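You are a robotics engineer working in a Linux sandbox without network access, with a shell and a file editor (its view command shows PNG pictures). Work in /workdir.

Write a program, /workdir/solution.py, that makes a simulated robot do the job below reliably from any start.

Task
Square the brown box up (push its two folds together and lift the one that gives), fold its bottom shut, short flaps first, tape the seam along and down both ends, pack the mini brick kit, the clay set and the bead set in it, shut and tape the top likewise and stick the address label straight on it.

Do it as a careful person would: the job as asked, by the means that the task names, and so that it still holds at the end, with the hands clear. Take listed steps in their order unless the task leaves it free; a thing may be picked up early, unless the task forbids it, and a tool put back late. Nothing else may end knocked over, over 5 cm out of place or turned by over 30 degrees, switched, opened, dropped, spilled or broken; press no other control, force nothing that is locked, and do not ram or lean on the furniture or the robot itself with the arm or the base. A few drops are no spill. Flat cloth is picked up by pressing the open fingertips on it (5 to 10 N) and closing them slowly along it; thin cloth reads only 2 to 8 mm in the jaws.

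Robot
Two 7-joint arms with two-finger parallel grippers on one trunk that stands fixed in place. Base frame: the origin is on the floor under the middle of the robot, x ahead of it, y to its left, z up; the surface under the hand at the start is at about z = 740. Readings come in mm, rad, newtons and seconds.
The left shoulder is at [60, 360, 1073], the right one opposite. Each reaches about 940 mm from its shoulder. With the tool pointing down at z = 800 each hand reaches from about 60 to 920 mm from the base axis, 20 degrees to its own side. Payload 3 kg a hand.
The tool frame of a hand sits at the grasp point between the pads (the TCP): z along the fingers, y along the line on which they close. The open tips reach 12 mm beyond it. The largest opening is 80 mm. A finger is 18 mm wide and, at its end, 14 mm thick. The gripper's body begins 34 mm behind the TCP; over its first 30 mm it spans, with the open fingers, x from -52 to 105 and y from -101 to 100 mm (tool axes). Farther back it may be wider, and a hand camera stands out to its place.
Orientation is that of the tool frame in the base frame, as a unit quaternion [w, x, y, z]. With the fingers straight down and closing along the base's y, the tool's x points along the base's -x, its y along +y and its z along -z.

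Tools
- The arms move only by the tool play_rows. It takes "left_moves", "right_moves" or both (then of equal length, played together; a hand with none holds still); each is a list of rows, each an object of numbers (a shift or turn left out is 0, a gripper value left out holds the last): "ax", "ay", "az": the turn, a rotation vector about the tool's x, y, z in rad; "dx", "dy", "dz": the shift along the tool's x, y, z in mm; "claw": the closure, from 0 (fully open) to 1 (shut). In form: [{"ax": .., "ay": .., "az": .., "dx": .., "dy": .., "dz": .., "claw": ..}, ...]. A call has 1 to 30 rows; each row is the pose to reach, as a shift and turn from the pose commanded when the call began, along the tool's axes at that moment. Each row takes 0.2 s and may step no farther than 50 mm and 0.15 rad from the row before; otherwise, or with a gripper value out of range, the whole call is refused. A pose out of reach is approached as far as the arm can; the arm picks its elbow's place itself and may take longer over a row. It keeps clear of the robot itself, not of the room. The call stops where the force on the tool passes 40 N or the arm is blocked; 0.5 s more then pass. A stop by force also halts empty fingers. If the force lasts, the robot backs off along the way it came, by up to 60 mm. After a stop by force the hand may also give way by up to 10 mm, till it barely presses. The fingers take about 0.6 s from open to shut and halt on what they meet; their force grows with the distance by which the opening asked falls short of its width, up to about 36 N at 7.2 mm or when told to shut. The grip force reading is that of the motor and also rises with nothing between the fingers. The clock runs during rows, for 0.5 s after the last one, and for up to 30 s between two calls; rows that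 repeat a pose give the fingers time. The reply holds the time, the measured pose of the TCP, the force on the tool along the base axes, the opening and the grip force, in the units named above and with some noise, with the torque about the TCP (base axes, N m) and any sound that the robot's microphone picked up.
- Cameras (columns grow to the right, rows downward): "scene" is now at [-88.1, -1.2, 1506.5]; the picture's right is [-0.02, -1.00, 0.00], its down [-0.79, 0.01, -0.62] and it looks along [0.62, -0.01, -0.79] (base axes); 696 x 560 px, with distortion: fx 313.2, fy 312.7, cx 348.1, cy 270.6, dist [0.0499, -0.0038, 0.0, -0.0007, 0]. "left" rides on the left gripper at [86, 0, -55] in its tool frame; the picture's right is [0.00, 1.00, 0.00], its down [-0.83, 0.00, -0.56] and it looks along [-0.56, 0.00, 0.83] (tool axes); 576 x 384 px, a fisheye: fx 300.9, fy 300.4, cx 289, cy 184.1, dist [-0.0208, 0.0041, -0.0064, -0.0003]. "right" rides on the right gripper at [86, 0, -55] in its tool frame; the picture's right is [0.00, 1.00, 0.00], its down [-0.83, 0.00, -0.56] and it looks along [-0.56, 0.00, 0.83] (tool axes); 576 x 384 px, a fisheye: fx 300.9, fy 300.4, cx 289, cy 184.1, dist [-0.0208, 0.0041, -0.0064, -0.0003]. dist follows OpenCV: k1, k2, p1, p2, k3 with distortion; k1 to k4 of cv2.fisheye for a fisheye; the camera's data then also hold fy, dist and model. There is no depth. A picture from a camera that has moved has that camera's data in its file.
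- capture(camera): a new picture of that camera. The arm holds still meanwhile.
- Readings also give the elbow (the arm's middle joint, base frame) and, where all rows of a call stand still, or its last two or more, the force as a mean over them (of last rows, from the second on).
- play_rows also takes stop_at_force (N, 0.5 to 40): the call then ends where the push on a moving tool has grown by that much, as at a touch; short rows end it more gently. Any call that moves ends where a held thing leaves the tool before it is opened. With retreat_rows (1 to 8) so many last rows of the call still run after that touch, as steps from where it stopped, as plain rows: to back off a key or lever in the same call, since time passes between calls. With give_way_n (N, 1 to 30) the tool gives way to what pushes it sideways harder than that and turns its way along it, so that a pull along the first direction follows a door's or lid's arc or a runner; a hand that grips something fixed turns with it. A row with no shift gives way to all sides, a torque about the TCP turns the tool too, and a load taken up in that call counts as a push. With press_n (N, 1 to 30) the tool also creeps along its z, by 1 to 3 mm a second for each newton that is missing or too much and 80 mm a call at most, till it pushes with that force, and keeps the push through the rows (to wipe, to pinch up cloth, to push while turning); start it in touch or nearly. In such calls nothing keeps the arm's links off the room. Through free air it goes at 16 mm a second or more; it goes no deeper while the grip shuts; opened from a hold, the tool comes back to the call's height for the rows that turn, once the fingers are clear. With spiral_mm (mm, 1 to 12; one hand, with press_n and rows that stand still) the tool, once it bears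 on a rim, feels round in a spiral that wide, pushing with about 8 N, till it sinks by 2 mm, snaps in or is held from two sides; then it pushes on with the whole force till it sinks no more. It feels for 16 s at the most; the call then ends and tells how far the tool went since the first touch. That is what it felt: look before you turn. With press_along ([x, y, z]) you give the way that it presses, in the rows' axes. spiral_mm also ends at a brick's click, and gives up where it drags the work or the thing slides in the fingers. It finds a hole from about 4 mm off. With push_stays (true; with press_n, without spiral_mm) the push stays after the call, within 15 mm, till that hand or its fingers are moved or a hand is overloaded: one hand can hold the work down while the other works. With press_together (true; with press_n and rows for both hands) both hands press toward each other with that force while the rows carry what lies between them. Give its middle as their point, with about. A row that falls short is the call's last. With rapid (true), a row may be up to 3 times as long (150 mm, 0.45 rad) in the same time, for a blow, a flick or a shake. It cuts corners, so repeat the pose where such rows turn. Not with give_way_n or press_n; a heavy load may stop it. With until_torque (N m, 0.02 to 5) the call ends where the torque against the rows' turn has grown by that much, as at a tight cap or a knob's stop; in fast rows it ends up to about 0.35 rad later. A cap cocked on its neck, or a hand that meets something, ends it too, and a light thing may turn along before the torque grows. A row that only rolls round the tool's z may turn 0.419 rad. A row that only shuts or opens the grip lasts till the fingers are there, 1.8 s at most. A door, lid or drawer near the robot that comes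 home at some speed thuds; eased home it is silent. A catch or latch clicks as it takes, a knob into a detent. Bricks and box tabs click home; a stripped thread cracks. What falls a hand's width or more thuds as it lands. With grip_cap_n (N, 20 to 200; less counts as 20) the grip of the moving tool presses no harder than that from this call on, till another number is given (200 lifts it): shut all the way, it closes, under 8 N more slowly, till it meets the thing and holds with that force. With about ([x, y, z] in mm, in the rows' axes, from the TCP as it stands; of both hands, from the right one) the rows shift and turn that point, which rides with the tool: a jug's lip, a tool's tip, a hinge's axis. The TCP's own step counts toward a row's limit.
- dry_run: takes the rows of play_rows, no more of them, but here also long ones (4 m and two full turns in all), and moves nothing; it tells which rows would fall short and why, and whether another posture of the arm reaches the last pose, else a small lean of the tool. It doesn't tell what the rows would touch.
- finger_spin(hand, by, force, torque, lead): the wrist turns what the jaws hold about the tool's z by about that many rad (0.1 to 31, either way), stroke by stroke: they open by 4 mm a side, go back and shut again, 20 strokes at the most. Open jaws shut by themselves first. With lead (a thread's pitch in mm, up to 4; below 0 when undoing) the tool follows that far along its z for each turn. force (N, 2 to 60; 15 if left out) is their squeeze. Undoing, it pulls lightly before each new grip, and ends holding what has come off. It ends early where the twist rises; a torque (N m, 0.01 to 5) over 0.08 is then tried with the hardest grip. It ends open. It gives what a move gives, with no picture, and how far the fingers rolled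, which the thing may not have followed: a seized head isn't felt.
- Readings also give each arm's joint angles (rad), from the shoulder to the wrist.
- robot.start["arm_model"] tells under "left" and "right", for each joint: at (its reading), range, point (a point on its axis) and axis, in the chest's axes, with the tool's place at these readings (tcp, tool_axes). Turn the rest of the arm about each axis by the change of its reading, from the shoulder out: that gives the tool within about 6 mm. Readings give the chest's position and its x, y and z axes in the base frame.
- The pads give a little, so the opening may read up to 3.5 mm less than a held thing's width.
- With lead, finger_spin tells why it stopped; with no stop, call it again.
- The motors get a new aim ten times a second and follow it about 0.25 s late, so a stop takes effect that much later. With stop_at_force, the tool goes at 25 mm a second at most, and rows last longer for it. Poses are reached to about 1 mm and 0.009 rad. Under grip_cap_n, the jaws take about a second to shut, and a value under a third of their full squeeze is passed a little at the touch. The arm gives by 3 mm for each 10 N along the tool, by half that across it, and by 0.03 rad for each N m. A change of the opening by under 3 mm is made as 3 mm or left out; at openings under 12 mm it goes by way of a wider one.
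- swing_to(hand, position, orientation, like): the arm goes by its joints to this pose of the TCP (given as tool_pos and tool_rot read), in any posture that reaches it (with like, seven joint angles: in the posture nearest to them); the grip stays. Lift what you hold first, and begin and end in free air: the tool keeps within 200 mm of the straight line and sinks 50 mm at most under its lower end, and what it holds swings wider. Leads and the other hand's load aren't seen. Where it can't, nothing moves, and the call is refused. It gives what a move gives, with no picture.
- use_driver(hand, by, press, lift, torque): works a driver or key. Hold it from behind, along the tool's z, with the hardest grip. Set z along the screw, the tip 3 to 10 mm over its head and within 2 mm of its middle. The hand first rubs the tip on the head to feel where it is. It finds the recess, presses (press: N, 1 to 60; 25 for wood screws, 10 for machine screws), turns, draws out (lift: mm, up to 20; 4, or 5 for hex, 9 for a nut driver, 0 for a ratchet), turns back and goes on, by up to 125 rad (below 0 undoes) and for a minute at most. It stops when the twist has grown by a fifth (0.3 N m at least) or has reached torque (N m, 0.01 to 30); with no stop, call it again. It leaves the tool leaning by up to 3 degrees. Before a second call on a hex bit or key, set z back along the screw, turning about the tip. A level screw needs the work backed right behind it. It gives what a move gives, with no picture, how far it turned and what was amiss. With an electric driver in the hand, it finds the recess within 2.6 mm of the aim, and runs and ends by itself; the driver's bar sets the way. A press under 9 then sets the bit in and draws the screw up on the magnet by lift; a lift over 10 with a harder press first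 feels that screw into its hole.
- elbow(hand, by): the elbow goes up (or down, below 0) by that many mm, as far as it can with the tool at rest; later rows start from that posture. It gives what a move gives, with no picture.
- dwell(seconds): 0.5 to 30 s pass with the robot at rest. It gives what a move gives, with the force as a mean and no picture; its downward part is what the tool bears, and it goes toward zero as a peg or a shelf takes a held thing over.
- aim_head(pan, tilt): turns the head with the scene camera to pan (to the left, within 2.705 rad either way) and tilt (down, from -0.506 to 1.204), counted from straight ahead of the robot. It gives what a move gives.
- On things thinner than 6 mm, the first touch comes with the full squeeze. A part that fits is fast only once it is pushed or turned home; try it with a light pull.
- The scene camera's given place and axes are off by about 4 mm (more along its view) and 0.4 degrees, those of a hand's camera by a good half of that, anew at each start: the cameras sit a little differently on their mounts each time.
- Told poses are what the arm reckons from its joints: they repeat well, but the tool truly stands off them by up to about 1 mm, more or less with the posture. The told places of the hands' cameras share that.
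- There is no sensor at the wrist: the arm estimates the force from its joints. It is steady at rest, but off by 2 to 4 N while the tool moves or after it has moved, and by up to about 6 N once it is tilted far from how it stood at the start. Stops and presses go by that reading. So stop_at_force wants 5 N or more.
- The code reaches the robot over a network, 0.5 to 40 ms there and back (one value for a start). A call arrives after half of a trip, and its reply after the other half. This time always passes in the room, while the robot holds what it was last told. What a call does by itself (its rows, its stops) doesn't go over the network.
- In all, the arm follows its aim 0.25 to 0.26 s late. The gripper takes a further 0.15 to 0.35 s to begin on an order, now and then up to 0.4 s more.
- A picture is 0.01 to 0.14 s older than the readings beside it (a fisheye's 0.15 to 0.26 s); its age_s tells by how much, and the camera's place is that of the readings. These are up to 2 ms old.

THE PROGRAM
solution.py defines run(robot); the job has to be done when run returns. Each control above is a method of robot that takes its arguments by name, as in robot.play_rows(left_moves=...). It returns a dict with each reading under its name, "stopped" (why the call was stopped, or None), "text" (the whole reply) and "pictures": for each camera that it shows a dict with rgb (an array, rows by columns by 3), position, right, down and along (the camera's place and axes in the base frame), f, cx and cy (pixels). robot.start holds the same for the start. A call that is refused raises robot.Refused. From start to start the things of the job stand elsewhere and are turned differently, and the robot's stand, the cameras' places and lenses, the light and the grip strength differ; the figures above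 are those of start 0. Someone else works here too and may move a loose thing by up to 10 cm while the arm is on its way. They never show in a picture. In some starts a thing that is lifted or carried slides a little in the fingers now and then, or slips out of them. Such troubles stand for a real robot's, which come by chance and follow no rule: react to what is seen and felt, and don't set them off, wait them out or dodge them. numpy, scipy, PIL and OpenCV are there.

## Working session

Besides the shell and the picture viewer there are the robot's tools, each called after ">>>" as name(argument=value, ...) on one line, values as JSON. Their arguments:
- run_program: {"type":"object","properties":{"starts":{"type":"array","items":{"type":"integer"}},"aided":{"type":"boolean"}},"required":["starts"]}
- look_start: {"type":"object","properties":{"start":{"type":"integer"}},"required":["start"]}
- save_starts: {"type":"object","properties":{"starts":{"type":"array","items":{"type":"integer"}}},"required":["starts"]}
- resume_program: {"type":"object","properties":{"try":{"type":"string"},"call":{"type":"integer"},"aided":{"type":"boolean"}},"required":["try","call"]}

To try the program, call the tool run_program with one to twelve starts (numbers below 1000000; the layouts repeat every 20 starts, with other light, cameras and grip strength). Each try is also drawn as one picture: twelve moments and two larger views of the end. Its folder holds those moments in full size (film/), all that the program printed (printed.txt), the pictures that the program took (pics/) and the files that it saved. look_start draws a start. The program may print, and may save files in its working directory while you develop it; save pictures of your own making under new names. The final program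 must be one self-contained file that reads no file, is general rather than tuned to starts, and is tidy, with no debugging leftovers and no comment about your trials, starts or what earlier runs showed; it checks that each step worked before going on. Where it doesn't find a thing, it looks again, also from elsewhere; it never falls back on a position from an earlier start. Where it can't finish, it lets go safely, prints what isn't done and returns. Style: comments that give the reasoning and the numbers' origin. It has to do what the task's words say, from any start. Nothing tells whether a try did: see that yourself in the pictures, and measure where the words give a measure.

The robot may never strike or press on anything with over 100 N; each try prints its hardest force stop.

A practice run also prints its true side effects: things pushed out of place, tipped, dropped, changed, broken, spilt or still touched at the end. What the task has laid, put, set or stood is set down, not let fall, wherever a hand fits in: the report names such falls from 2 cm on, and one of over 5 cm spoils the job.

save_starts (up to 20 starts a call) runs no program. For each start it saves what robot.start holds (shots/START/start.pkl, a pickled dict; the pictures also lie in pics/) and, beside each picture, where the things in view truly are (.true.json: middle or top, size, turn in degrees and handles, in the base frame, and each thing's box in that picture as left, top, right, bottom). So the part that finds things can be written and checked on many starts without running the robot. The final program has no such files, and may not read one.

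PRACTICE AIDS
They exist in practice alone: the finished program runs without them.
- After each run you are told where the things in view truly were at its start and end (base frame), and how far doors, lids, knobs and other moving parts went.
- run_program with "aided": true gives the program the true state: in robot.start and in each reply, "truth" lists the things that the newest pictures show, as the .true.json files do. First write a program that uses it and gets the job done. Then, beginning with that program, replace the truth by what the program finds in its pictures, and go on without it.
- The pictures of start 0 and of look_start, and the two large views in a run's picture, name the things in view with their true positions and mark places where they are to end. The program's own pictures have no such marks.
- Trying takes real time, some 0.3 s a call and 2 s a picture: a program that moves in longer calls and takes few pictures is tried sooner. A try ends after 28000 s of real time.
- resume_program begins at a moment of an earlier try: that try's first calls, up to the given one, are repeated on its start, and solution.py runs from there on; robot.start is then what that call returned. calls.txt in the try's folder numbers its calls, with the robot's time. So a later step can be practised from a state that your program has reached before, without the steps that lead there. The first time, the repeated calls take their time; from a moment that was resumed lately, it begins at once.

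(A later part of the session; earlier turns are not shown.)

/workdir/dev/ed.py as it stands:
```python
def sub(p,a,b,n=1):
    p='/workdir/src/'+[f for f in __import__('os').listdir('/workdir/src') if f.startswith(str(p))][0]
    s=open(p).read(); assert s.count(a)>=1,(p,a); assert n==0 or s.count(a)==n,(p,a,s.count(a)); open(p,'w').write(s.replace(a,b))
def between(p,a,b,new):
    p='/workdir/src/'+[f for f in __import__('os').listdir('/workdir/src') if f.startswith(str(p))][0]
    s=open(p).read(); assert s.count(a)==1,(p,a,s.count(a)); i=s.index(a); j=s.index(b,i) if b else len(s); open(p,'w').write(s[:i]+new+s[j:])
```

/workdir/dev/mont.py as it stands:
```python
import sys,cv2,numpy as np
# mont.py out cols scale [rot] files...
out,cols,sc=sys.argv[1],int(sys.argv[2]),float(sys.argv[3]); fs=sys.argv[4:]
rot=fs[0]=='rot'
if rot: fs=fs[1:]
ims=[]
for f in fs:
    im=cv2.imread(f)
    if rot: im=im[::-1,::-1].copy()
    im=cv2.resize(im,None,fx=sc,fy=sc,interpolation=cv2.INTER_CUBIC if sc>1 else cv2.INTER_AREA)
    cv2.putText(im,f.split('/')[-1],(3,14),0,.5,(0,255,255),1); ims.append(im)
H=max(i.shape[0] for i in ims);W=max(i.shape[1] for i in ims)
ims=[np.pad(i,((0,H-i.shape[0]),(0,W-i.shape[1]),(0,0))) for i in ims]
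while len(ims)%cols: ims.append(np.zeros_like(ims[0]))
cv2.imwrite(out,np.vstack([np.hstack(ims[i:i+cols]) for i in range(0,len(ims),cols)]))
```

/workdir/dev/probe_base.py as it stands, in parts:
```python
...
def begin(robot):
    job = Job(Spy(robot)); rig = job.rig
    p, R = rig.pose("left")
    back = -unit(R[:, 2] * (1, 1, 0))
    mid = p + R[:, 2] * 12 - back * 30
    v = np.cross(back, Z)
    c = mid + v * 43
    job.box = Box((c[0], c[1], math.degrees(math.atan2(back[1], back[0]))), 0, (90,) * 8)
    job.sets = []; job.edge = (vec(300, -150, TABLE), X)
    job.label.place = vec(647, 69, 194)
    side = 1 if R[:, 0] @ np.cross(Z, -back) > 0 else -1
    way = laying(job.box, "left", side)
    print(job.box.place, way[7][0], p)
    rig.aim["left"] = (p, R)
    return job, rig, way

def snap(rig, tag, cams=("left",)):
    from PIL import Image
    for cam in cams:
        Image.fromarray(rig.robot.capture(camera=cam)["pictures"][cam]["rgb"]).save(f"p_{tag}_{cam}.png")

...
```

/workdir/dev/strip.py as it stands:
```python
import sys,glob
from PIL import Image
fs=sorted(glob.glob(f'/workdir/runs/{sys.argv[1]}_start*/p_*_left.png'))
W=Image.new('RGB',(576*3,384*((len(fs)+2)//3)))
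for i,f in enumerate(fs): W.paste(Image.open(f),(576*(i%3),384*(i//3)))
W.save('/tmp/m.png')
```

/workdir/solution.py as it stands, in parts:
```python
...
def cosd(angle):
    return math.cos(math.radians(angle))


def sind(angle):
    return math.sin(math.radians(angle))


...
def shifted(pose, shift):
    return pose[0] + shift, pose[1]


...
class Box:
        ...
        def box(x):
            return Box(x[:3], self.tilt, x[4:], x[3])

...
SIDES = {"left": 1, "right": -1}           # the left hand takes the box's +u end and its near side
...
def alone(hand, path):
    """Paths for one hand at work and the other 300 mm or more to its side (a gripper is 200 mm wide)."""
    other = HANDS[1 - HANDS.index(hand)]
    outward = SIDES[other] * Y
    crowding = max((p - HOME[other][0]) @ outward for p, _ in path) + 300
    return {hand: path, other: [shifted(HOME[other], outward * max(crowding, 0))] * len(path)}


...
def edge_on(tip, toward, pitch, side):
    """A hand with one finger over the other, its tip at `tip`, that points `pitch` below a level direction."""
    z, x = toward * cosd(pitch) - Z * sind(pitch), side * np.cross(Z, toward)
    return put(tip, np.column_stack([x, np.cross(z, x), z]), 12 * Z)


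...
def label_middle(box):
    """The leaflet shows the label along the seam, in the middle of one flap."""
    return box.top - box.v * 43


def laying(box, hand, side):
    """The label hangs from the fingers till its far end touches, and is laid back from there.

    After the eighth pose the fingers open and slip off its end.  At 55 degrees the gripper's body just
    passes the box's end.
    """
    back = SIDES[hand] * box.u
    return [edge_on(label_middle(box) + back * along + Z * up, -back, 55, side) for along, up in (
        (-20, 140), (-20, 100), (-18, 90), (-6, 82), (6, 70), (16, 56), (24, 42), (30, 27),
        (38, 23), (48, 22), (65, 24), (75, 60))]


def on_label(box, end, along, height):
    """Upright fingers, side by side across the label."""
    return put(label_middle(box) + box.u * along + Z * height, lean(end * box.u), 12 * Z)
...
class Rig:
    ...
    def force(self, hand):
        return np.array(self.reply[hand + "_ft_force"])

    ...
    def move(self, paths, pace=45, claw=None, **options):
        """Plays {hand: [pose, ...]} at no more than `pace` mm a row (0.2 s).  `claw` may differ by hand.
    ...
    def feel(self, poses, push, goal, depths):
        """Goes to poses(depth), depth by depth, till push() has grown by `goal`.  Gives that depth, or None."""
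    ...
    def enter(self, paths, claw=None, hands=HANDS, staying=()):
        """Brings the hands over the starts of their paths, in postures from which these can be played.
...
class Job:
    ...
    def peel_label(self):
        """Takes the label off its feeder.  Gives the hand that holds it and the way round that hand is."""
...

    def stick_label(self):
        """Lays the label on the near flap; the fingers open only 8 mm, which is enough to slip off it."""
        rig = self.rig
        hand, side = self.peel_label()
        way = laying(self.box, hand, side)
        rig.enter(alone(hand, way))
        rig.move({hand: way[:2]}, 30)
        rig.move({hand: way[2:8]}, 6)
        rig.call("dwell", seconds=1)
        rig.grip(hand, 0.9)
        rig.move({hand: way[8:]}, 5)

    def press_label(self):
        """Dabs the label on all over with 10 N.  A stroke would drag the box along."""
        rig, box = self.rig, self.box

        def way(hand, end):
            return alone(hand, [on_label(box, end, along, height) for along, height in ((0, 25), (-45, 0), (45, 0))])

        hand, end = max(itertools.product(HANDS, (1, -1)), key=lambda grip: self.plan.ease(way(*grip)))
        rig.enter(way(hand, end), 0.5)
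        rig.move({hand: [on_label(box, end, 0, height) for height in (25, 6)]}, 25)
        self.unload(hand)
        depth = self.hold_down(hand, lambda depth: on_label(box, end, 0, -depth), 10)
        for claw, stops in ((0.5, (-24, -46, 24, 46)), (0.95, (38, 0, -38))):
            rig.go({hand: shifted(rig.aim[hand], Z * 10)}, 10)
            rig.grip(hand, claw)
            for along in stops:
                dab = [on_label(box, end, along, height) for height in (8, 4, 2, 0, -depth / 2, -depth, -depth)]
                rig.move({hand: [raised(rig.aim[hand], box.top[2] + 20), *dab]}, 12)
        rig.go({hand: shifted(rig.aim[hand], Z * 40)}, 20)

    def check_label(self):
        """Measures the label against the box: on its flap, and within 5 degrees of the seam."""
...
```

>>> resume_program(try="runs/061_start104", call=618, aided=true)

```text
start 104: the program ran to its end; ended at 763 s after 22 calls; force stops 0; side effects: none; picture: runs/068_start104/film.png
truly, at the start (base frame, mm): brown box middle [492.0, -159.0, 742.0], turned -87.0 degrees; mini brick kit middle [485.0, 158.0, 760.0], turned -93.0 degrees; brown box inside top [447.0, -162.0, 828.0], turned -87.0 degrees; clay set middle [589.0, 257.0, 760.0], turned 79.0 degrees; bead set middle [775.0, -167.0, 757.0], turned -148.0 degrees; address label middle [647.0, 69.0, 815.0], turned -76.0 degrees; brown box back top flap middle [594.0, -325.0, 752.0], turned to 0.0 degrees (shut 90.0, open 0.0); brown box back wall middle [500.0, -329.0, 752.0], turned to 178.0 degrees (shut 90.0, open 0.0); brown box back bottom flap middle [407.0, -334.0, 752.0], turned to 0.0 degrees (shut 90.0, open 0.0); brown box front top flap middle [586.0, -155.0, 742.0], turned to 0.0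 degrees (shut 90.0, open 0.0); red tape gun middle [679.0, -551.0, 769.0], turned 14.0 degrees; brown box left top flap middle [580.0, -120.0, 749.0], turned to 0.0 degrees (shut 90.0, open 0.0); label feeder middle [672.0, 76.0, 777.0], turned -76.0 degrees; brown box left wall middle [490.0, -124.0, 749.0], turned to 2.0 degrees (shut 90.0, open 0.0); brown box front bottom flap middle [398.0, -164.0, 742.0], turned to 0.0 degrees (shut 90.0, open 0.0); brown box left bottom flap middle [400.0, -129.0, 749.0], turned to 0.0 degrees (shut 90.0, open 0.0)
truly, at the end (base frame, mm): brown box middle [541.0, -172.0, 792.0], turned -113.0 degrees; address label middle [421.0, -127.0, 845.0], turned 158.0 degrees; brown box back top flap middle [419.0, -126.0, 843.0], turned to 90.1 degrees (shut 90.0, open 0.0); brown box left top flap middle [491.0, -68.0, 839.0], turned to 89.9 degrees (shut 90.0, open 0.0); brown box front top flap middle [501.0, -156.0, 843.0], turned to 90.1 degrees (shut 90.0, open 0.0); brown box back wall middle [379.0, -109.0, 792.0], turned to 91.4 degrees (shut 90.0, open 0.0); brown box right top flap middle [429.0, -213.0, 839.0], turned to 89.9 degrees (shut 90.0, open 0.0); brown box left wall middle [507.0, -28.0, 792.0], turned to 88.6 degrees (shut 90.0, open 0.0); brown box right wall middle [413.0, -253.0, 792.0], turned to 88.6 degrees (shut 90.0, open 0.0); label feeder middle [672.0, 76.0, 777.0], turned -76.0 degrees; red tape gun middle [679.0, -548.0, 769.0], turned 15.0 degrees
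truly, parts that move: brown box back top flap turns from 90 (shut) to 0 (open) degrees: 0 at the start, 0 to 90.2 on the way, 90.1 at the end; brown box back wall turns from 90 (shut) to 0 (open) degrees: 178 at the start, 91.4 to 178 on the way, 91.4 at the end; brown box back bottom flap turns from 90 (shut) to 0 (open) degrees: 0 at the start, 0 to 0 on the way, 0 at the end; brown box front top flap turns from 90 (shut) to 0 (open) degrees: 0 at the start, 0 to 90.2 on the way, 90.1 at the end; brown box left top flap turns from 90 (shut) to 0 (open) degrees: 0 at the start, 0 to 90 on the way, 89.9 at the end; brown box left wall turns from 90 (shut) to 0 (open) degrees: 2 at the start, 2 to 88.6 on the way, 88.6 at the end; brown box front bottom flap turns from 90 (shut) to 0 (open) degrees: 0 at the start, 0 to 0 on the way, 0 at the end; brown box left bottom flap turns from 90 (shut) to 0 (open) degrees: 0 at the start, 0 to 0 on the way, 0 at the end
[ 456.5 -149.4   68.5] [430.  -99.3 882.3] [430.  -99.3 882.5]
play_rows 745.8 ('l', [430, -99, 883], 8.7, -1) [([540.0, -179.0, 792.0], -112.0, 90), ([416.0, -142.0, 864.0], 159.0, 14)]
play_rows 748.4 ('l', [427, -108, 876], 7.2, 0) [([542.0, -171.0, 792.0], -113.0, 90), ([416.0, -143.0, 864.0], 158.0, 0)]
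play_rows 749.8 ('l', [426, -110, 875], 18.2, -1) [([542.0, -171.0, 792.0], -113.0, 90), ([416.0, -141.0, 864.0], 158.0, 0)]
play_rows 751.0 ('l', [424, -115, 874], 28.1, 0) [([542.0, -171.0, 792.0], -113.0, 90), ([416.0, -141.0, 864.0], 158.0, 0)]
play_rows 752.2 ('l', [422, -120, 874], 38.2, -1) [([542.0, -171.0, 792.0], -113.0, 90), ([416.0, -141.0, 864.0], 158.0, 0)]
play_rows 753.4 ('l', [420, -123, 873], 48.3, -1) [([542.0, -171.0, 792.0], -113.0, 90), ([416.0, -141.0, 864.0], 158.0, 0)]
play_rows 754.4 ('l', [422, -120, 865], 48.3, 0) [([542.0, -171.0, 792.0], -113.0, 90), ([418.0, -138.0, 863.0], 158.0, 0)]
play_rows 755.2 ('l', [422, -119, 864], 48.3, 0) [([542.0, -171.0, 792.0], -113.0, 90), ([418.0, -137.0, 863.0], 158.0, 0)]
play_rows 756.0 ('l', [423, -119, 862], 48.3, 0) [([542.0, -171.0, 792.0], -113.0, 90), ([418.0, -137.0, 862.0], 158.0, 0)]
play_rows 756.7 ('l', [422, -119, 861], 48.1, 2) [([542.0, -171.0, 792.0], -113.0, 90), ([418.0, -136.0, 862.0], 158.0, 0)]
play_rows 757.4 ('l', [422, -119, 861], 47.9, 5) [([542.0, -171.0, 792.0], -113.0, 90), ([418.0, -136.0, 862.0], 158.0, 0)]
play_rows 758.1 ('l', [423, -119, 860], 47.7, 7) [([542.0, -171.0, 792.0], -113.0, 90), ([418.0, -136.0, 862.0], 158.0, 0)]
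play_rows 759.4 ('l', [424, -115, 861], 57.6, 5) [([542.0, -172.0, 792.0], -113.0, 90), ([420.0, -133.0, 860.0], 158.0, 0)]
play_rows 760.6 ('l', [426, -110, 861], 68.8, 3) [([542.0, -171.0, 792.0], -113.0, 90), ([421.0, -129.0, 855.0], 158.0, 0)]
play_rows 761.8 ('l', [428, -106, 862], 80.0, 4) [([541.0, -173.0, 792.0], -113.0, 90), ([421.0, -127.0, 845.0], 158.0, 0)]
play_rows 763.5 ('l', [428, -104, 910], 79.8, -2) [([541.0, -172.0, 792.0], -113.0, 90), ([421.0, -127.0, 845.0], 158.0, 0)]
```

```bash
cd /workdir; python dev/strip.py 068
```

```text
(no output)
```

View /tmp/m.png

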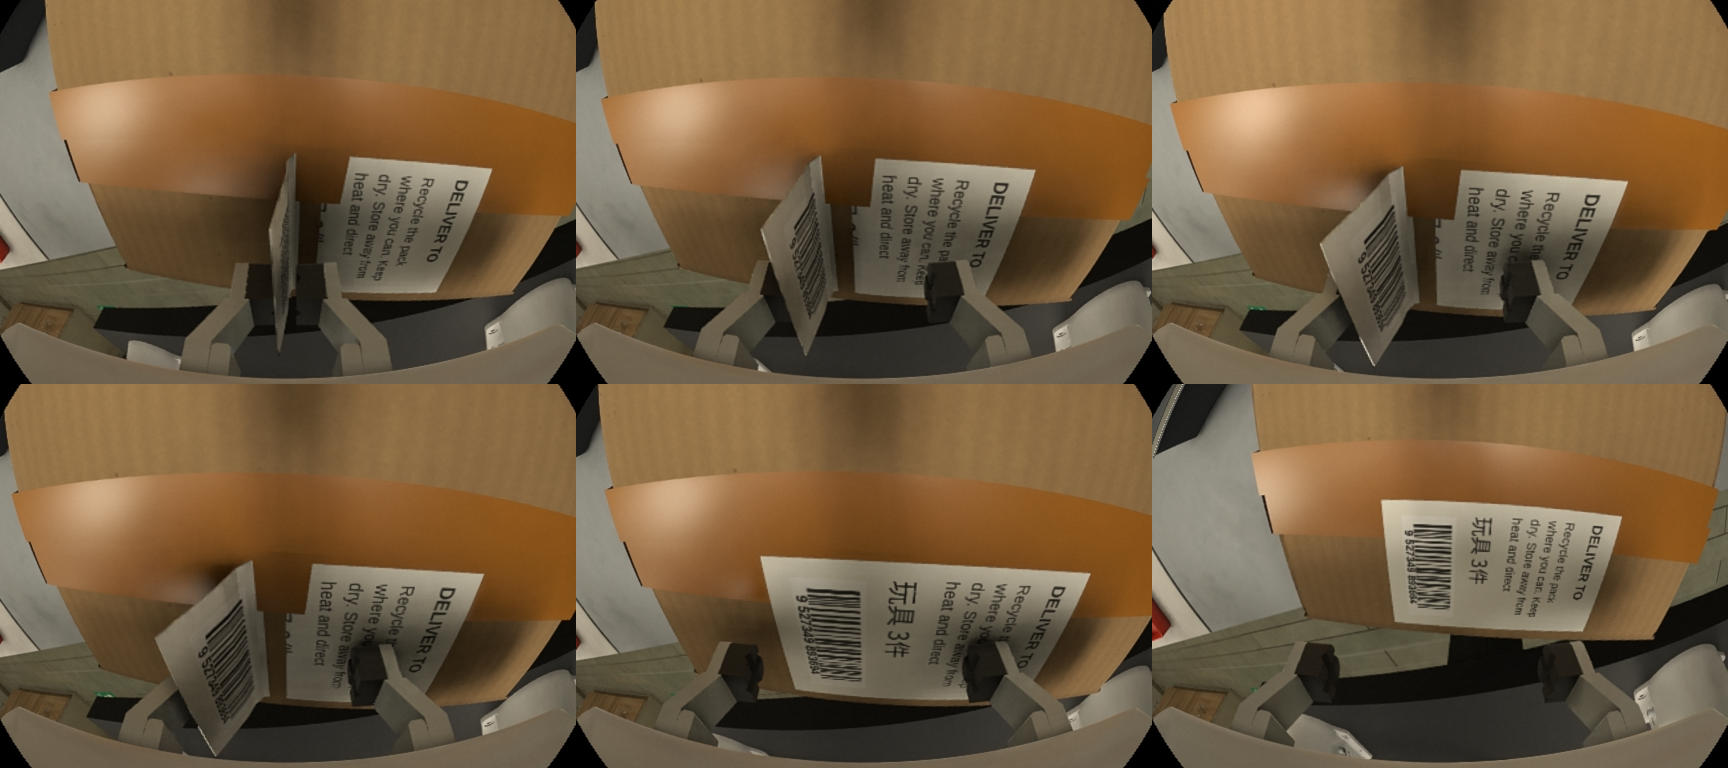

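```bash
cd /workdir; PYTHONPATH=dev python - <<'E'
from ed import *
between(5, 'def laying(box, hand, side):', 'def on_label(', '''# Stops (along, up) of the label's held end.  Its far end touches at the third, and it is laid back from there.
LAY_TRACK = [(-20, 140), (-20, 100), (-18, 90), (-6, 82), (6, 70), (16, 56), (24, 42), (30, 27)]
# Stops (along, up, pitch, opening) by which the front finger comes down on the label while the rear one stays at its
# end.  At 96 degrees the rear finger is 5 mm clear of the box.
PIN_TRACK = [(22, 31, 60, 12), (13, 29, 72, 24), (4, 21, 84, 36), (-4, 7, 96, 48)]


def laying(box, hand, side, along, up, pitch=55, opening=0):
    """The tip of the front pad at (along, up) from the label's middle.

    At 55 degrees the gripper's body just passes the box's end.
    """
    back = SIDES[hand] * box.u
    pose = edge_on(label_middle(box) + back * along + Z * up, -back, pitch, side)
    return shifted(pose, (back * sind(pitch) - Z * cosd(pitch)) * opening / 2)


''')
between(8, '    def stick_label(self):', '    def press_label(self):', '''    def stick_label(self):
        """Lays the label on the near flap."""
        rig = self.rig
        hand, side = self.peel_label()
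        way = [laying(self.box, hand, side, *stop) for stop in LAY_TRACK + PIN_TRACK]
        rig.enter(alone(hand, way))
        rig.move({hand: way[:2]}, 30)
        rig.move({hand: way[2:len(LAY_TRACK)]}, 6)
        self.leave_label(hand, side)

    def leave_label(self, hand, side):
        """The rear finger sticks to the glue, so the front one holds the label down while the other is drawn off."""
        rig = self.rig
        for stop in PIN_TRACK:
            rig.go({hand: laying(self.box, hand, side, *stop)}, 6, claw=1 - stop[3] / 80)
        pinning = rig.aim[hand]
        rig.feel(lambda depth: {hand: shifted(pinning, -Z * depth)}, lambda: rig.force(hand)[2], 6,
                 np.arange(3, 13, 1.5))
        for claw in (0.27, 0.13, 0):  # each finger moves by 5 mm a step, and the front one is to stay where it is
            rig.go({hand: shifted(rig.aim[hand], SIDES[hand] * self.box.u * 5)}, claw=claw)
        rig.go({hand: shifted(rig.aim[hand], Z * 50)}, 10)

''')
E
sed -i 's/    way = laying(job.box, "left", side)/    way = [laying(job.box, "left", side, *s) for s in LAY_TRACK]; job.side = side/' dev/probe_base.py
cat > dev/probe104d.py <<'E'

def run(robot):
    job, rig, way = begin(robot)
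    go0 = rig.go; n = itertools.count()
    def go(*a, **k):
        go0(*a, **k)
        if k.get("claw") is not None: snap(rig, str(next(n)))
    rig.go = go
    job.leave_label("left", job.side)
    snap(rig, "9")
    rig.go = go0
    job.press_label()
    job.check_label()
E
cat src/[1-8]_*.py dev/probe_base.py dev/probe104d.py > solution.py; grep -n "laying" src/*.py dev/*.py | grep -v probe
```

```text
src/2_arms.py:14:    the posture it starts from.  Playing the path here first shows which postures stay off the limits.
src/5_paths.py:389:def laying(box, hand, side, along, up, pitch=55, opening=0):
src/6_rig.py:90:        """The ease of playing paths side by side, for each left posture with each right one; and those postures.
src/7_plan.py:95:        """What the hands, the gun and the box pass through meanwhile.  Splaying bends the long flaps right down."""
src/8_job.py:724:        way = [laying(self.box, hand, side, *stop) for stop in LAY_TRACK + PIN_TRACK]
src/8_job.py:734:            rig.go({hand: laying(self.box, hand, side, *stop)}, 6, claw=1 - stop[3] / 80)
```

>>> resume_program(try="runs/061_start104", call=618, aided=true)

```text
start 104: the program ran to its end; ended at 798 s after 50 calls; force stops 0; side effects: none; picture: runs/069_start104/film.png
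truly, at the start (base frame, mm): brown box middle [492.0, -159.0, 742.0], turned -87.0 degrees; mini brick kit middle [485.0, 158.0, 760.0], turned -93.0 degrees; brown box inside top [447.0, -162.0, 828.0], turned -87.0 degrees; clay set middle [589.0, 257.0, 760.0], turned 79.0 degrees; bead set middle [775.0, -167.0, 757.0], turned -148.0 degrees; address label middle [647.0, 69.0, 815.0], turned -76.0 degrees; brown box back top flap middle [594.0, -325.0, 752.0], turned to 0.0 degrees (shut 90.0, open 0.0); brown box back wall middle [500.0, -329.0, 752.0], turned to 178.0 degrees (shut 90.0, open 0.0); brown box back bottom flap middle [407.0, -334.0, 752.0], turned to 0.0 degrees (shut 90.0, open 0.0); brown box front top flap middle [586.0, -155.0, 742.0], turned to 0.0 degrees (shut 90.0, open 0.0); red tape gun middle [679.0, -551.0, 769.0], turned 14.0 degrees; brown box left top flap middle [580.0, -120.0, 749.0], turned to 0.0 degrees (shut 90.0, open 0.0); label feeder middle [672.0, 76.0, 777.0], turned -76.0 degrees; brown box left wall middle [490.0, -124.0, 749.0], turned to 2.0 degrees (shut 90.0, open 0.0); brown box front bottom flap middle [398.0, -164.0, 742.0], turned to 0.0 degrees (shut 90.0, open 0.0); brown box left bottom flap middle [400.0, -129.0, 749.0], turned to 0.0 degrees (shut 90.0, open 0.0)
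truly, at the end (base frame, mm): brown box middle [539.0, -182.0, 792.0], turned -112.0 degrees; address label middle [419.0, -135.0, 845.0], turned 158.0 degrees; brown box left top flap middle [488.0, -79.0, 839.0], turned to 89.9 degrees (shut 90.0, open 0.0); brown box right top flap middle [427.0, -224.0, 839.0], turned to 89.9 degrees (shut 90.0, open 0.0); brown box left wall middle [504.0, -38.0, 792.0], turned to 88.6 degrees (shut 90.0, open 0.0); brown box front top flap middle [499.0, -166.0, 843.0], turned to 90.1 degrees (shut 90.0, open 0.0); brown box right wall middle [411.0, -264.0, 792.0], turned to 88.6 degrees (shut 90.0, open 0.0); brown box back top flap middle [416.0, -137.0, 843.0], turned to 90.1 degrees (shut 90.0, open 0.0); label feeder middle [672.0, 76.0, 777.0], turned -76.0 degrees; brown box back wall middle [377.0, -120.0, 792.0], turned to 91.4 degrees (shut 90.0, open 0.0); red tape gun middle [679.0, -548.0, 769.0], turned 15.0 degrees
truly, parts that move: brown box back top flap turns from 90 (shut) to 0 (open) degrees: 0 at the start, 0 to 90.2 on the way, 90.1 at the end; brown box back wall turns from 90 (shut) to 0 (open) degrees: 178 at the start, 91.4 to 178 on the way, 91.4 at the end; brown box back bottom flap turns from 90 (shut) to 0 (open) degrees: 0 at the start, 0 to 0 on the way, 0 at the end; brown box front top flap turns from 90 (shut) to 0 (open) degrees: 0 at the start, 0 to 90.2 on the way, 90.1 at the end; brown box left top flap turns from 90 (shut) to 0 (open) degrees: 0 at the start, 0 to 90 on the way, 89.9 at the end; brown box left wall turns from 90 (shut) to 0 (open) degrees: 2 at the start, 2 to 88.6 on the way, 88.6 at the end; brown box front bottom flap turns from 90 (shut) to 0 (open) degrees: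 0 at the start, 0 to 0 on the way, 0 at the end; brown box left bottom flap turns from 90 (shut) to 0 (open) degrees: 0 at the start, 0 to 0 on the way, 0 at the end
9.0, -182.0, 792.0], -112.0, 90), ([419.0, -135.0, 845.0], 158.0, 0)]
play_rows 766.3 ('l', [416, -134, 860], 40.1, 0) [([539.0, -182.0, 792.0], -112.0, 90), ([419.0, -135.0, 845.0], 158.0, 0)]
play_rows 767.0 ('l', [416, -134, 858], 40.1, 0) [([539.0, -182.0, 792.0], -112.0, 90), ([419.0, -135.0, 845.0], 158.0, 0)]
play_rows 767.7 ('l', [416, -134, 857], 40.3, 4) [([539.0, -182.0, 792.0], -112.0, 90), ([419.0, -135.0, 845.0], 158.0, 0)]
play_rows 768.4 ('l', [416, -134, 857], 40.3, 8) [([539.0, -182.0, 792.0], -112.0, 90), ([419.0, -135.0, 845.0], 158.0, 0)]
play_rows 769.1 ('l', [416, -134, 857], 40.5, 11) [([539.0, -182.0, 792.0], -112.0, 90), ([419.0, -135.0, 845.0], 158.0, 0)]
play_rows 769.9 ('l', [416, -134, 862], 40.1, -3) [([539.0, -182.0, 792.0], -112.0, 90), ([419.0, -135.0, 845.0], 158.0, 0)]
play_rows 770.8 ('l', [417, -134, 862], 40.1, -3) [([539.0, -182.0, 792.0], -112.0, 90), ([419.0, -135.0, 845.0], 158.0, 0)]
play_rows 773.1 ('l', [408, -156, 858], 40.3, 11) [([539.0, -182.0, 792.0], -112.0, 90), ([419.0, -135.0, 845.0], 158.0, 0)]
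play_rows 775.6 ('l', [400, -176, 858], 40.5, 11) [([539.0, -182.0, 792.0], -112.0, 90), ([419.0, -135.0, 845.0], 158.0, 0)]
play_rows 778.9 ('l', [425, -112, 857], 40.5, 10) [([539.0, -182.0, 792.0], -112.0, 90), ([419.0, -135.0, 845.0], 158.0, 0)]
play_rows 781.4 ('l', [434, -91, 858], 40.5, 11) [([539.0, -182.0, 792.0], -112.0, 90), ([419.0, -135.0, 845.0], 158.0, 0)]
play_rows 782.1 ('l', [433, -91, 862], 40.1, -2) [([539.0, -182.0, 792.0], -112.0, 90), ([419.0, -135.0, 845.0], 158.0, 0)]
play_rows 783.6 ('l', [433, -91, 862], 4.0, -2) [([539.0, -182.0, 792.0], -112.0, 90), ([419.0, -135.0, 845.0], 158.0, 0)]
play_rows 785.8 ('l', [430, -98, 857], 4.4, 13) [([539.0, -182.0, 792.0], -112.0, 90), ([419.0, -135.0, 845.0], 158.0, 0)]
play_rows 788.7 ('l', [417, -134, 857], 4.2, 12) [([539.0, -182.0, 792.0], -112.0, 90), ([419.0, -135.0, 845.0], 158.0, 0)]
play_rows 791.6 ('l', [402, -169, 857], 4.4, 12) [([539.0, -182.0, 792.0], -112.0, 90), ([419.0, -135.0, 845.0], 158.0, 0)]
play_rows 792.5 ('l', [403, -169, 893], 4.0, -2) [([539.0, -182.0, 792.0], -112.0, 90), ([419.0, -135.0, 845.0], 158.0, 0)]
play_rows 794.2 ('l', [402, -169, 1130], 4.0, -2) ('r', [500, -475, 1130], 40.1, 0) [([539.0, -182.0, 792.0], -112.0, 90), ([419.0, -135.0, 845.0], 158.0, 0)]
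play_rows 797.8 ('l', [511, 90, 1130], 80.0, -2) ('r', [512, -389, 1130], 80.0, -1) [([539.0, -182.0, 792.0], -112.0, 90), ([419.0, -135.0, 845.0], 158.0, 0)]
```

```bash
cd /workdir; python dev/strip.py 069
```

```text
(no output)
```

View /tmp/m.png

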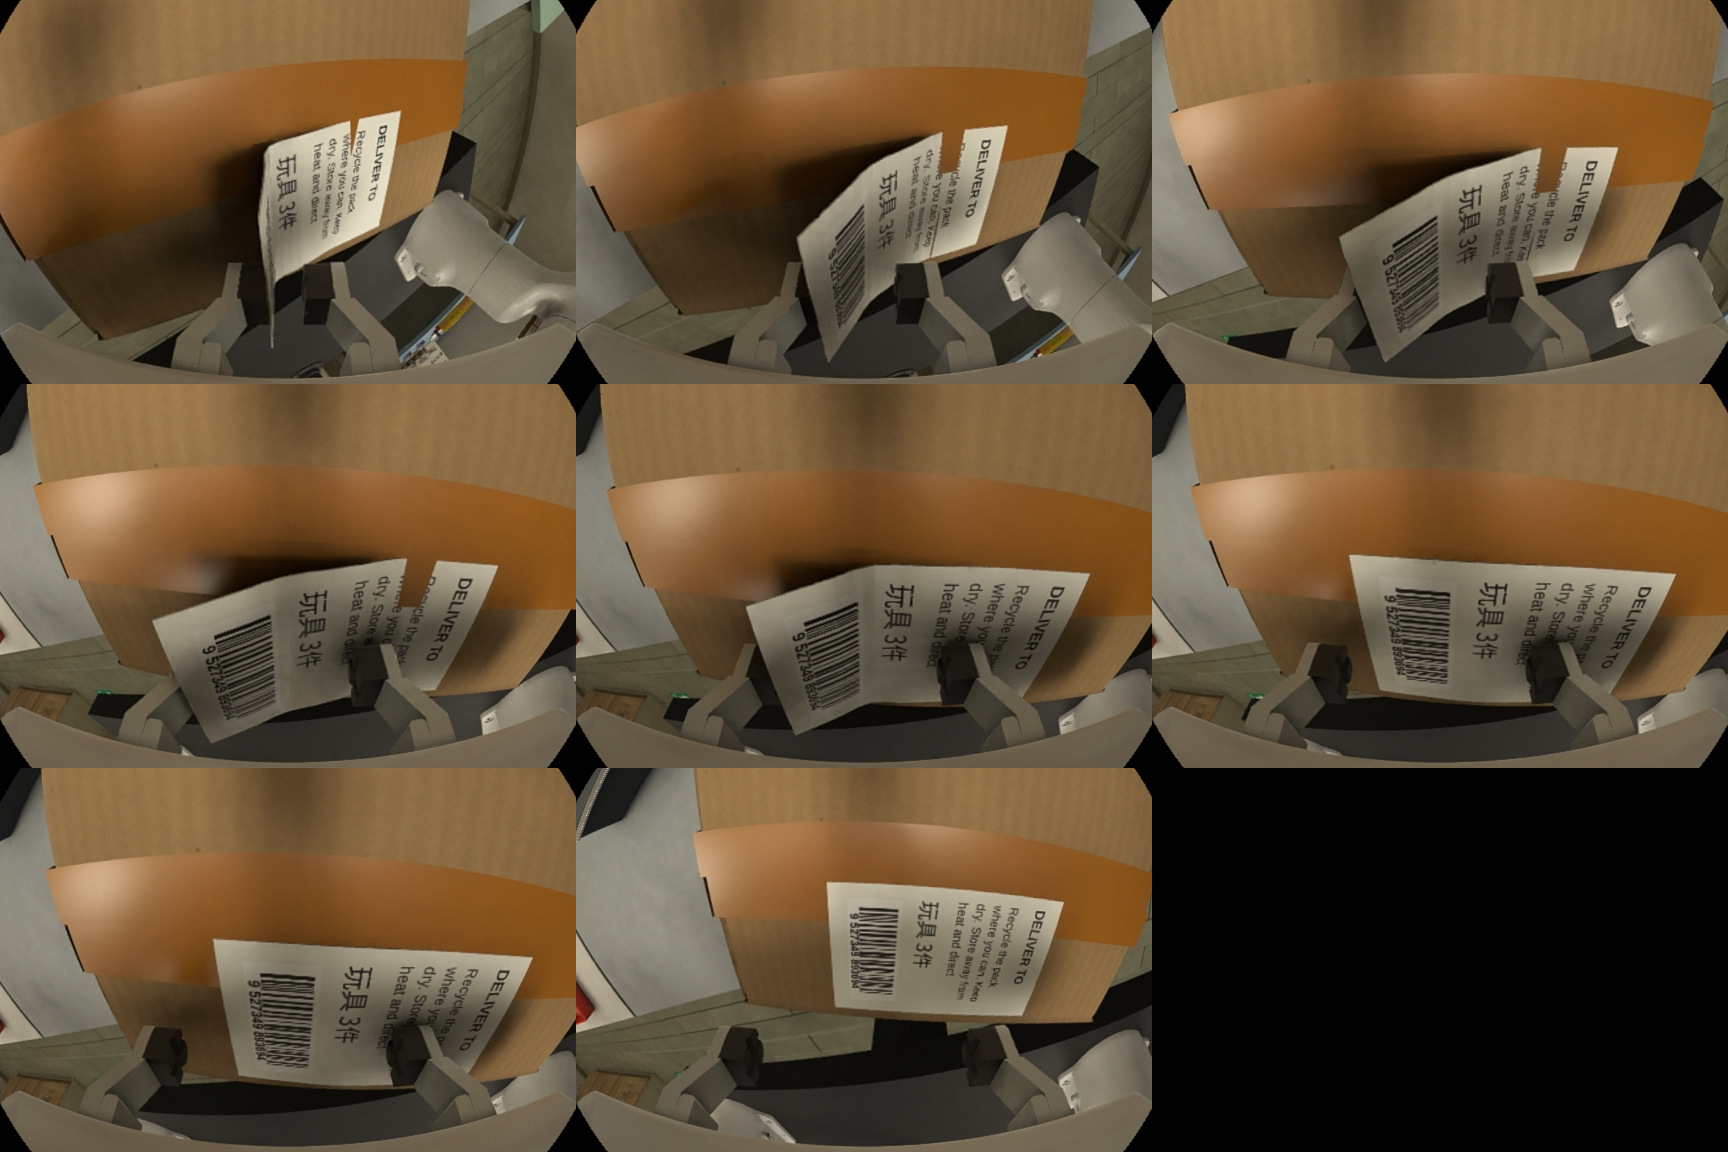

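```bash
cd /workdir; cp final_061.py solution.py; (bash dev/all.sh > /tmp/all_new.txt 2>&1 &) ; cat dev/all.sh; for s in 100 101 102 109; do echo == $s; cat runs/061_start$s/printed.txt; done; for s in 100 101 102; do echo == $s; ls runs/061_start$s/pics/*.png | xargs -n1 basename | awk -F_ '$1>340 && $1<560' | sed 's/.png//' | tr '\n' ' '; echo; done; grep -n "def splay" -B8 -A22 src/5_paths.py
```

```text
cd /workdir/dev; (OMP_NUM_THREADS=1 python dbg.py "range(0,20,2)" > /tmp/a.txt 2>&1 &  OMP_NUM_THREADS=1 python dbg.py "range(1,20,2)" > /tmp/b.txt 2>&1; wait); cat /tmp/a.txt /tmp/b.txt | sed 's/  */ /g; s/\[ /[/g' | cut -c1-330
== 100
Could not open its top wide: stopped in row 3 (left hand): the force on the tool passed its limit at 40 N (the readings are from after the stop); the commanded pose is now the measured one.
Could not pack the bead set: the bead set is not seen in the box.
The box is packed, taped and labelled.
== 101
Could not pack the clay set: the clay set is not seen in the box.
The box is packed, taped and labelled.
== 102
Could not pack the clay set: the clay set is not seen in the box.
Could not pack the bead set: the bead set is not seen in the box.
The box is packed, taped and labelled.
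== 109
Could not shut and tape the bottom: stopped in row 4 (right hand): the held thing left the tool; the commanded pose is now the measured one.
The box is packed, taped and labelled.
== 100
349_scene 350_left 351_right 361_scene 362_left 363_right 372_scene 373_left 374_right 378_scene 379_left 395_scene 396_left 397_right 400_scene 401_left 402_right 405_scene 406_left 407_right 411_scene 412_left 414_left 437_scene 438_right 440_right 463_scene 464_left 465_right 474_scene 475_left 476_right 479_scene 480_left 481_right 487_scene 488_left 490_left 495_scene 496_left 510_left 514_scene 515_left 516_right 522_scene 523_right 525_right 530_scene 531_right 543_right 549_scene 550_left 551_right 555_scene 556_right 558_right 
== 101
342_scene 343_left 344_right 353_scene 354_left 355_right 361_scene 362_left 363_right 372_scene 373_left 374_right 377_scene 378_left 379_right 385_scene 386_right 388_right 392_scene 393_left 394_right 400_scene 401_left 416_scene 417_left 418_right 424_scene 425_left 438_scene 439_left 440_right 446_scene 447_left 449_left 454_scene 455_left 469_left 473_scene 474_left 475_right 479_scene 480_right 482_right 490_right 498_scene 499_left 500_right 503_scene 504_left 505_right 508_scene 509_left 510_right 513_scene 514_left 515_right 521_scene 522_right 524_right 529_scene 530_right 543_right 549_scene 550_left 551_right 557_scene 558_right 
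== 102
345_scene 346_left 347_right 367_scene 368_left 369_right 375_scene 376_left 377_right 399_scene 400_left 401_right 411_scene 412_left 413_right 422_scene 423_left 424_right 430_scene 431_left 432_right 441_scene 442_left 443_right 446_scene 447_left 448_right 454_scene 455_right 457_right 462_scene 463_right 477_right 481_scene 482_left 483_right 487_scene 488_right 490_right 498_right 506_scene 507_left 508_right 511_scene 512_left 513_right 516_scene 517_left 518_right 521_scene 522_left 523_right 527_scene 528_right 530_right 535_scene 536_right 548_right 552_scene 553_left 554_right 558_scene 559_right 
176-SHORT_TRACK = [(-20, 125), (-9, 55), (8, 54), (22, 46), (33, 30), (37, 12), (37, 0), (35, -12)]
177-DEEP_TRACK = [(33, -24), (30, -30), (26, -33), (22, -35)]  # on to 170 degrees: a crease gives back 42 % of its fold
178-LONG_TRACK = [(-45, 115), (-9, 58), (10, 56), (28, 45), (42, 25), (46, 9)]
179-# A splayed flap is taken from below: the fingertips come in so low that they miss its edge, then rise under it.
180-SCOOP_TRACK = [(-110, 110), (-102, -24), (-73, -24)] + [on_flap(angle, radius) for angle, radius in (
181-    (-92, 73), (-74, 73), (-56, 73), (-38, 72), (-20, 68), (-2, 62))] + LONG_TRACK[2:]
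182-
183-
184:def splay(box):
185-    """Both hands bend the long flaps outward from inside, and then rise off them.
186-
187-    They begin leaning, which keeps the wrists apart, and end upright, which keeps the cameras off the flaps.
188-    """
189-    track = [(-60, 170, 16), (14, 115, 16), (13, 56, 16)]
190-    track += [(*on_flap(-angle, np.interp(angle, (10, 60), (54, 46)), -2), max(0, 16 - angle / 3))
191-              for angle in (10, 30, 50, 70, 90, 110, 130, 145)]
192-    crease = box.centre + Z * LONG_HINGE
193-    return [{hand: put(crease - s * box.v * (HALF_WIDE - BOARD / 2 - inward) + Z * up, lean(s * box.v, tip), HEEL)
194-             for hand, s in SIDES.items()} for inward, up, tip in track + [(-34, -24, 0), (-40, -5, 0), (-40, 60, 0)]]
195-
196-
197-def over_short_flaps(box, height):
198-    """The open left hand with a finger on the end of each short flap, leaning away from the far side."""
199-    return put(box.centre + Z * (SHORT_HINGE + height) - box.v * 42, lean(box.v, 20), TOE)
200-
201-
202-def near_flap(box, angle, press=0.0):
203-    """The open left hand with one finger on the near long flap and one past its edge, as the flap stands at `angle`.
204-
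205-    When the flap is down, the second finger lies on the far flap, so one hand holds both.  The hand
206-    leans to the near side by 38 degrees, under the right arm that will reach across for the taping.
```

```bash
cd /workdir; P=runs/061_start100/pics; python dev/mont.py /tmp/m.png 4 0.75 $P/361_scene.png $P/362_left.png $P/363_right.png $P/372_scene.png $P/378_scene.png $P/379_left.png $P/395_scene.png $P/396_left.png $P/405_scene.png $P/406_left.png $P/407_right.png $P/411_scene.png $P/412_left.png $P/437_scene.png $P/463_scene.png $P/464_left.png; sed -n 335,450p runs/061_start100/calls.txt | awk '{printf "%s:%s:%s ", $1,$2,substr($4,1,4)}'
```

```text
335:387.2:play 336:390.8:play 337:390.8:dry_ 338:390.8:capt 339:390.9:capt 340:390.9:capt 341:397.8:play 342:397.8:dry_ 343:399.6:play 344:399.6:capt 345:399.8:capt 346:401.1:play 347:401.9:play 348:402.6:play 349:403.3:play 350:404.0:play 351:404.7:play 352:405.4:play 353:406.4:play 354:407.5:play 355:409.6:play 356:411.1:play 357:412.5:play 358:414.2:play 359:419.4:play 360:419.4:dry_ 361:419.4:capt 362:419.5:capt 363:419.6:capt 364:420.6:play 365:420.6:dry_ 366:420.6:capt 367:420.7:capt 368:420.8:capt 369:422.1:play 370:422.1:dry_ 371:422.1:capt 372:422.2:capt 373:422.2:capt 374:425.4:play 375:425.4:dry_ 376:427.3:play 377:427.4:capt 378:427.4:capt 379:430.4:play 380:430.4:capt 381:432.6:play 382:434.1:play 383:435.2:play 384:436.7:play 385:438.0:play 386:438.7:play 387:439.4:play 388:440.2:play 389:440.9:play 390:441.6:play 391:442.3:play 392:443.0:play 393:443.7:play 394:446.3:play 395:447.6:play 396:451.0:play 397:452.5:play 398:455.5:swin 399:456.6:play 400:456.6:dry_ 401:458.7:play 402:458.7:capt 403:458.8:capt 404:461.7:play 405:461.7:capt 406:464.6:play 407:466.5:play 408:467.6:play 409:470.5:play 410:472.1:play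 411:472.8:play 412:473.5:play 413:474.2:play 414:474.9:play 415:475.6:play 416:476.3:play 417:477.0:play 418:477.8:play 419:479.5:play 420:480.8:play 421:482.5:play 422:485.0:play 423:487.9:swin 424:489.0:play 425:489.0:dry_ 426:490.2:play 427:490.3:capt 428:490.3:capt 429:490.4:capt 430:492.6:play 431:499.1:play 432:501.3:play 433:502.8:play 434:507.4:play 435:508.7:swin 436:510.6:play 437:510.6:dry_ 438:510.6:capt 439:510.6:capt 440:510.7:capt 441:511.8:play 442:511.8:dry_ 443:511.8:capt 444:511.9:capt 445:511.9:capt 446:513.5:play 447:516.1:swin 448:517.1:play 449:517.1:dry_ 450:519.0:play 
```

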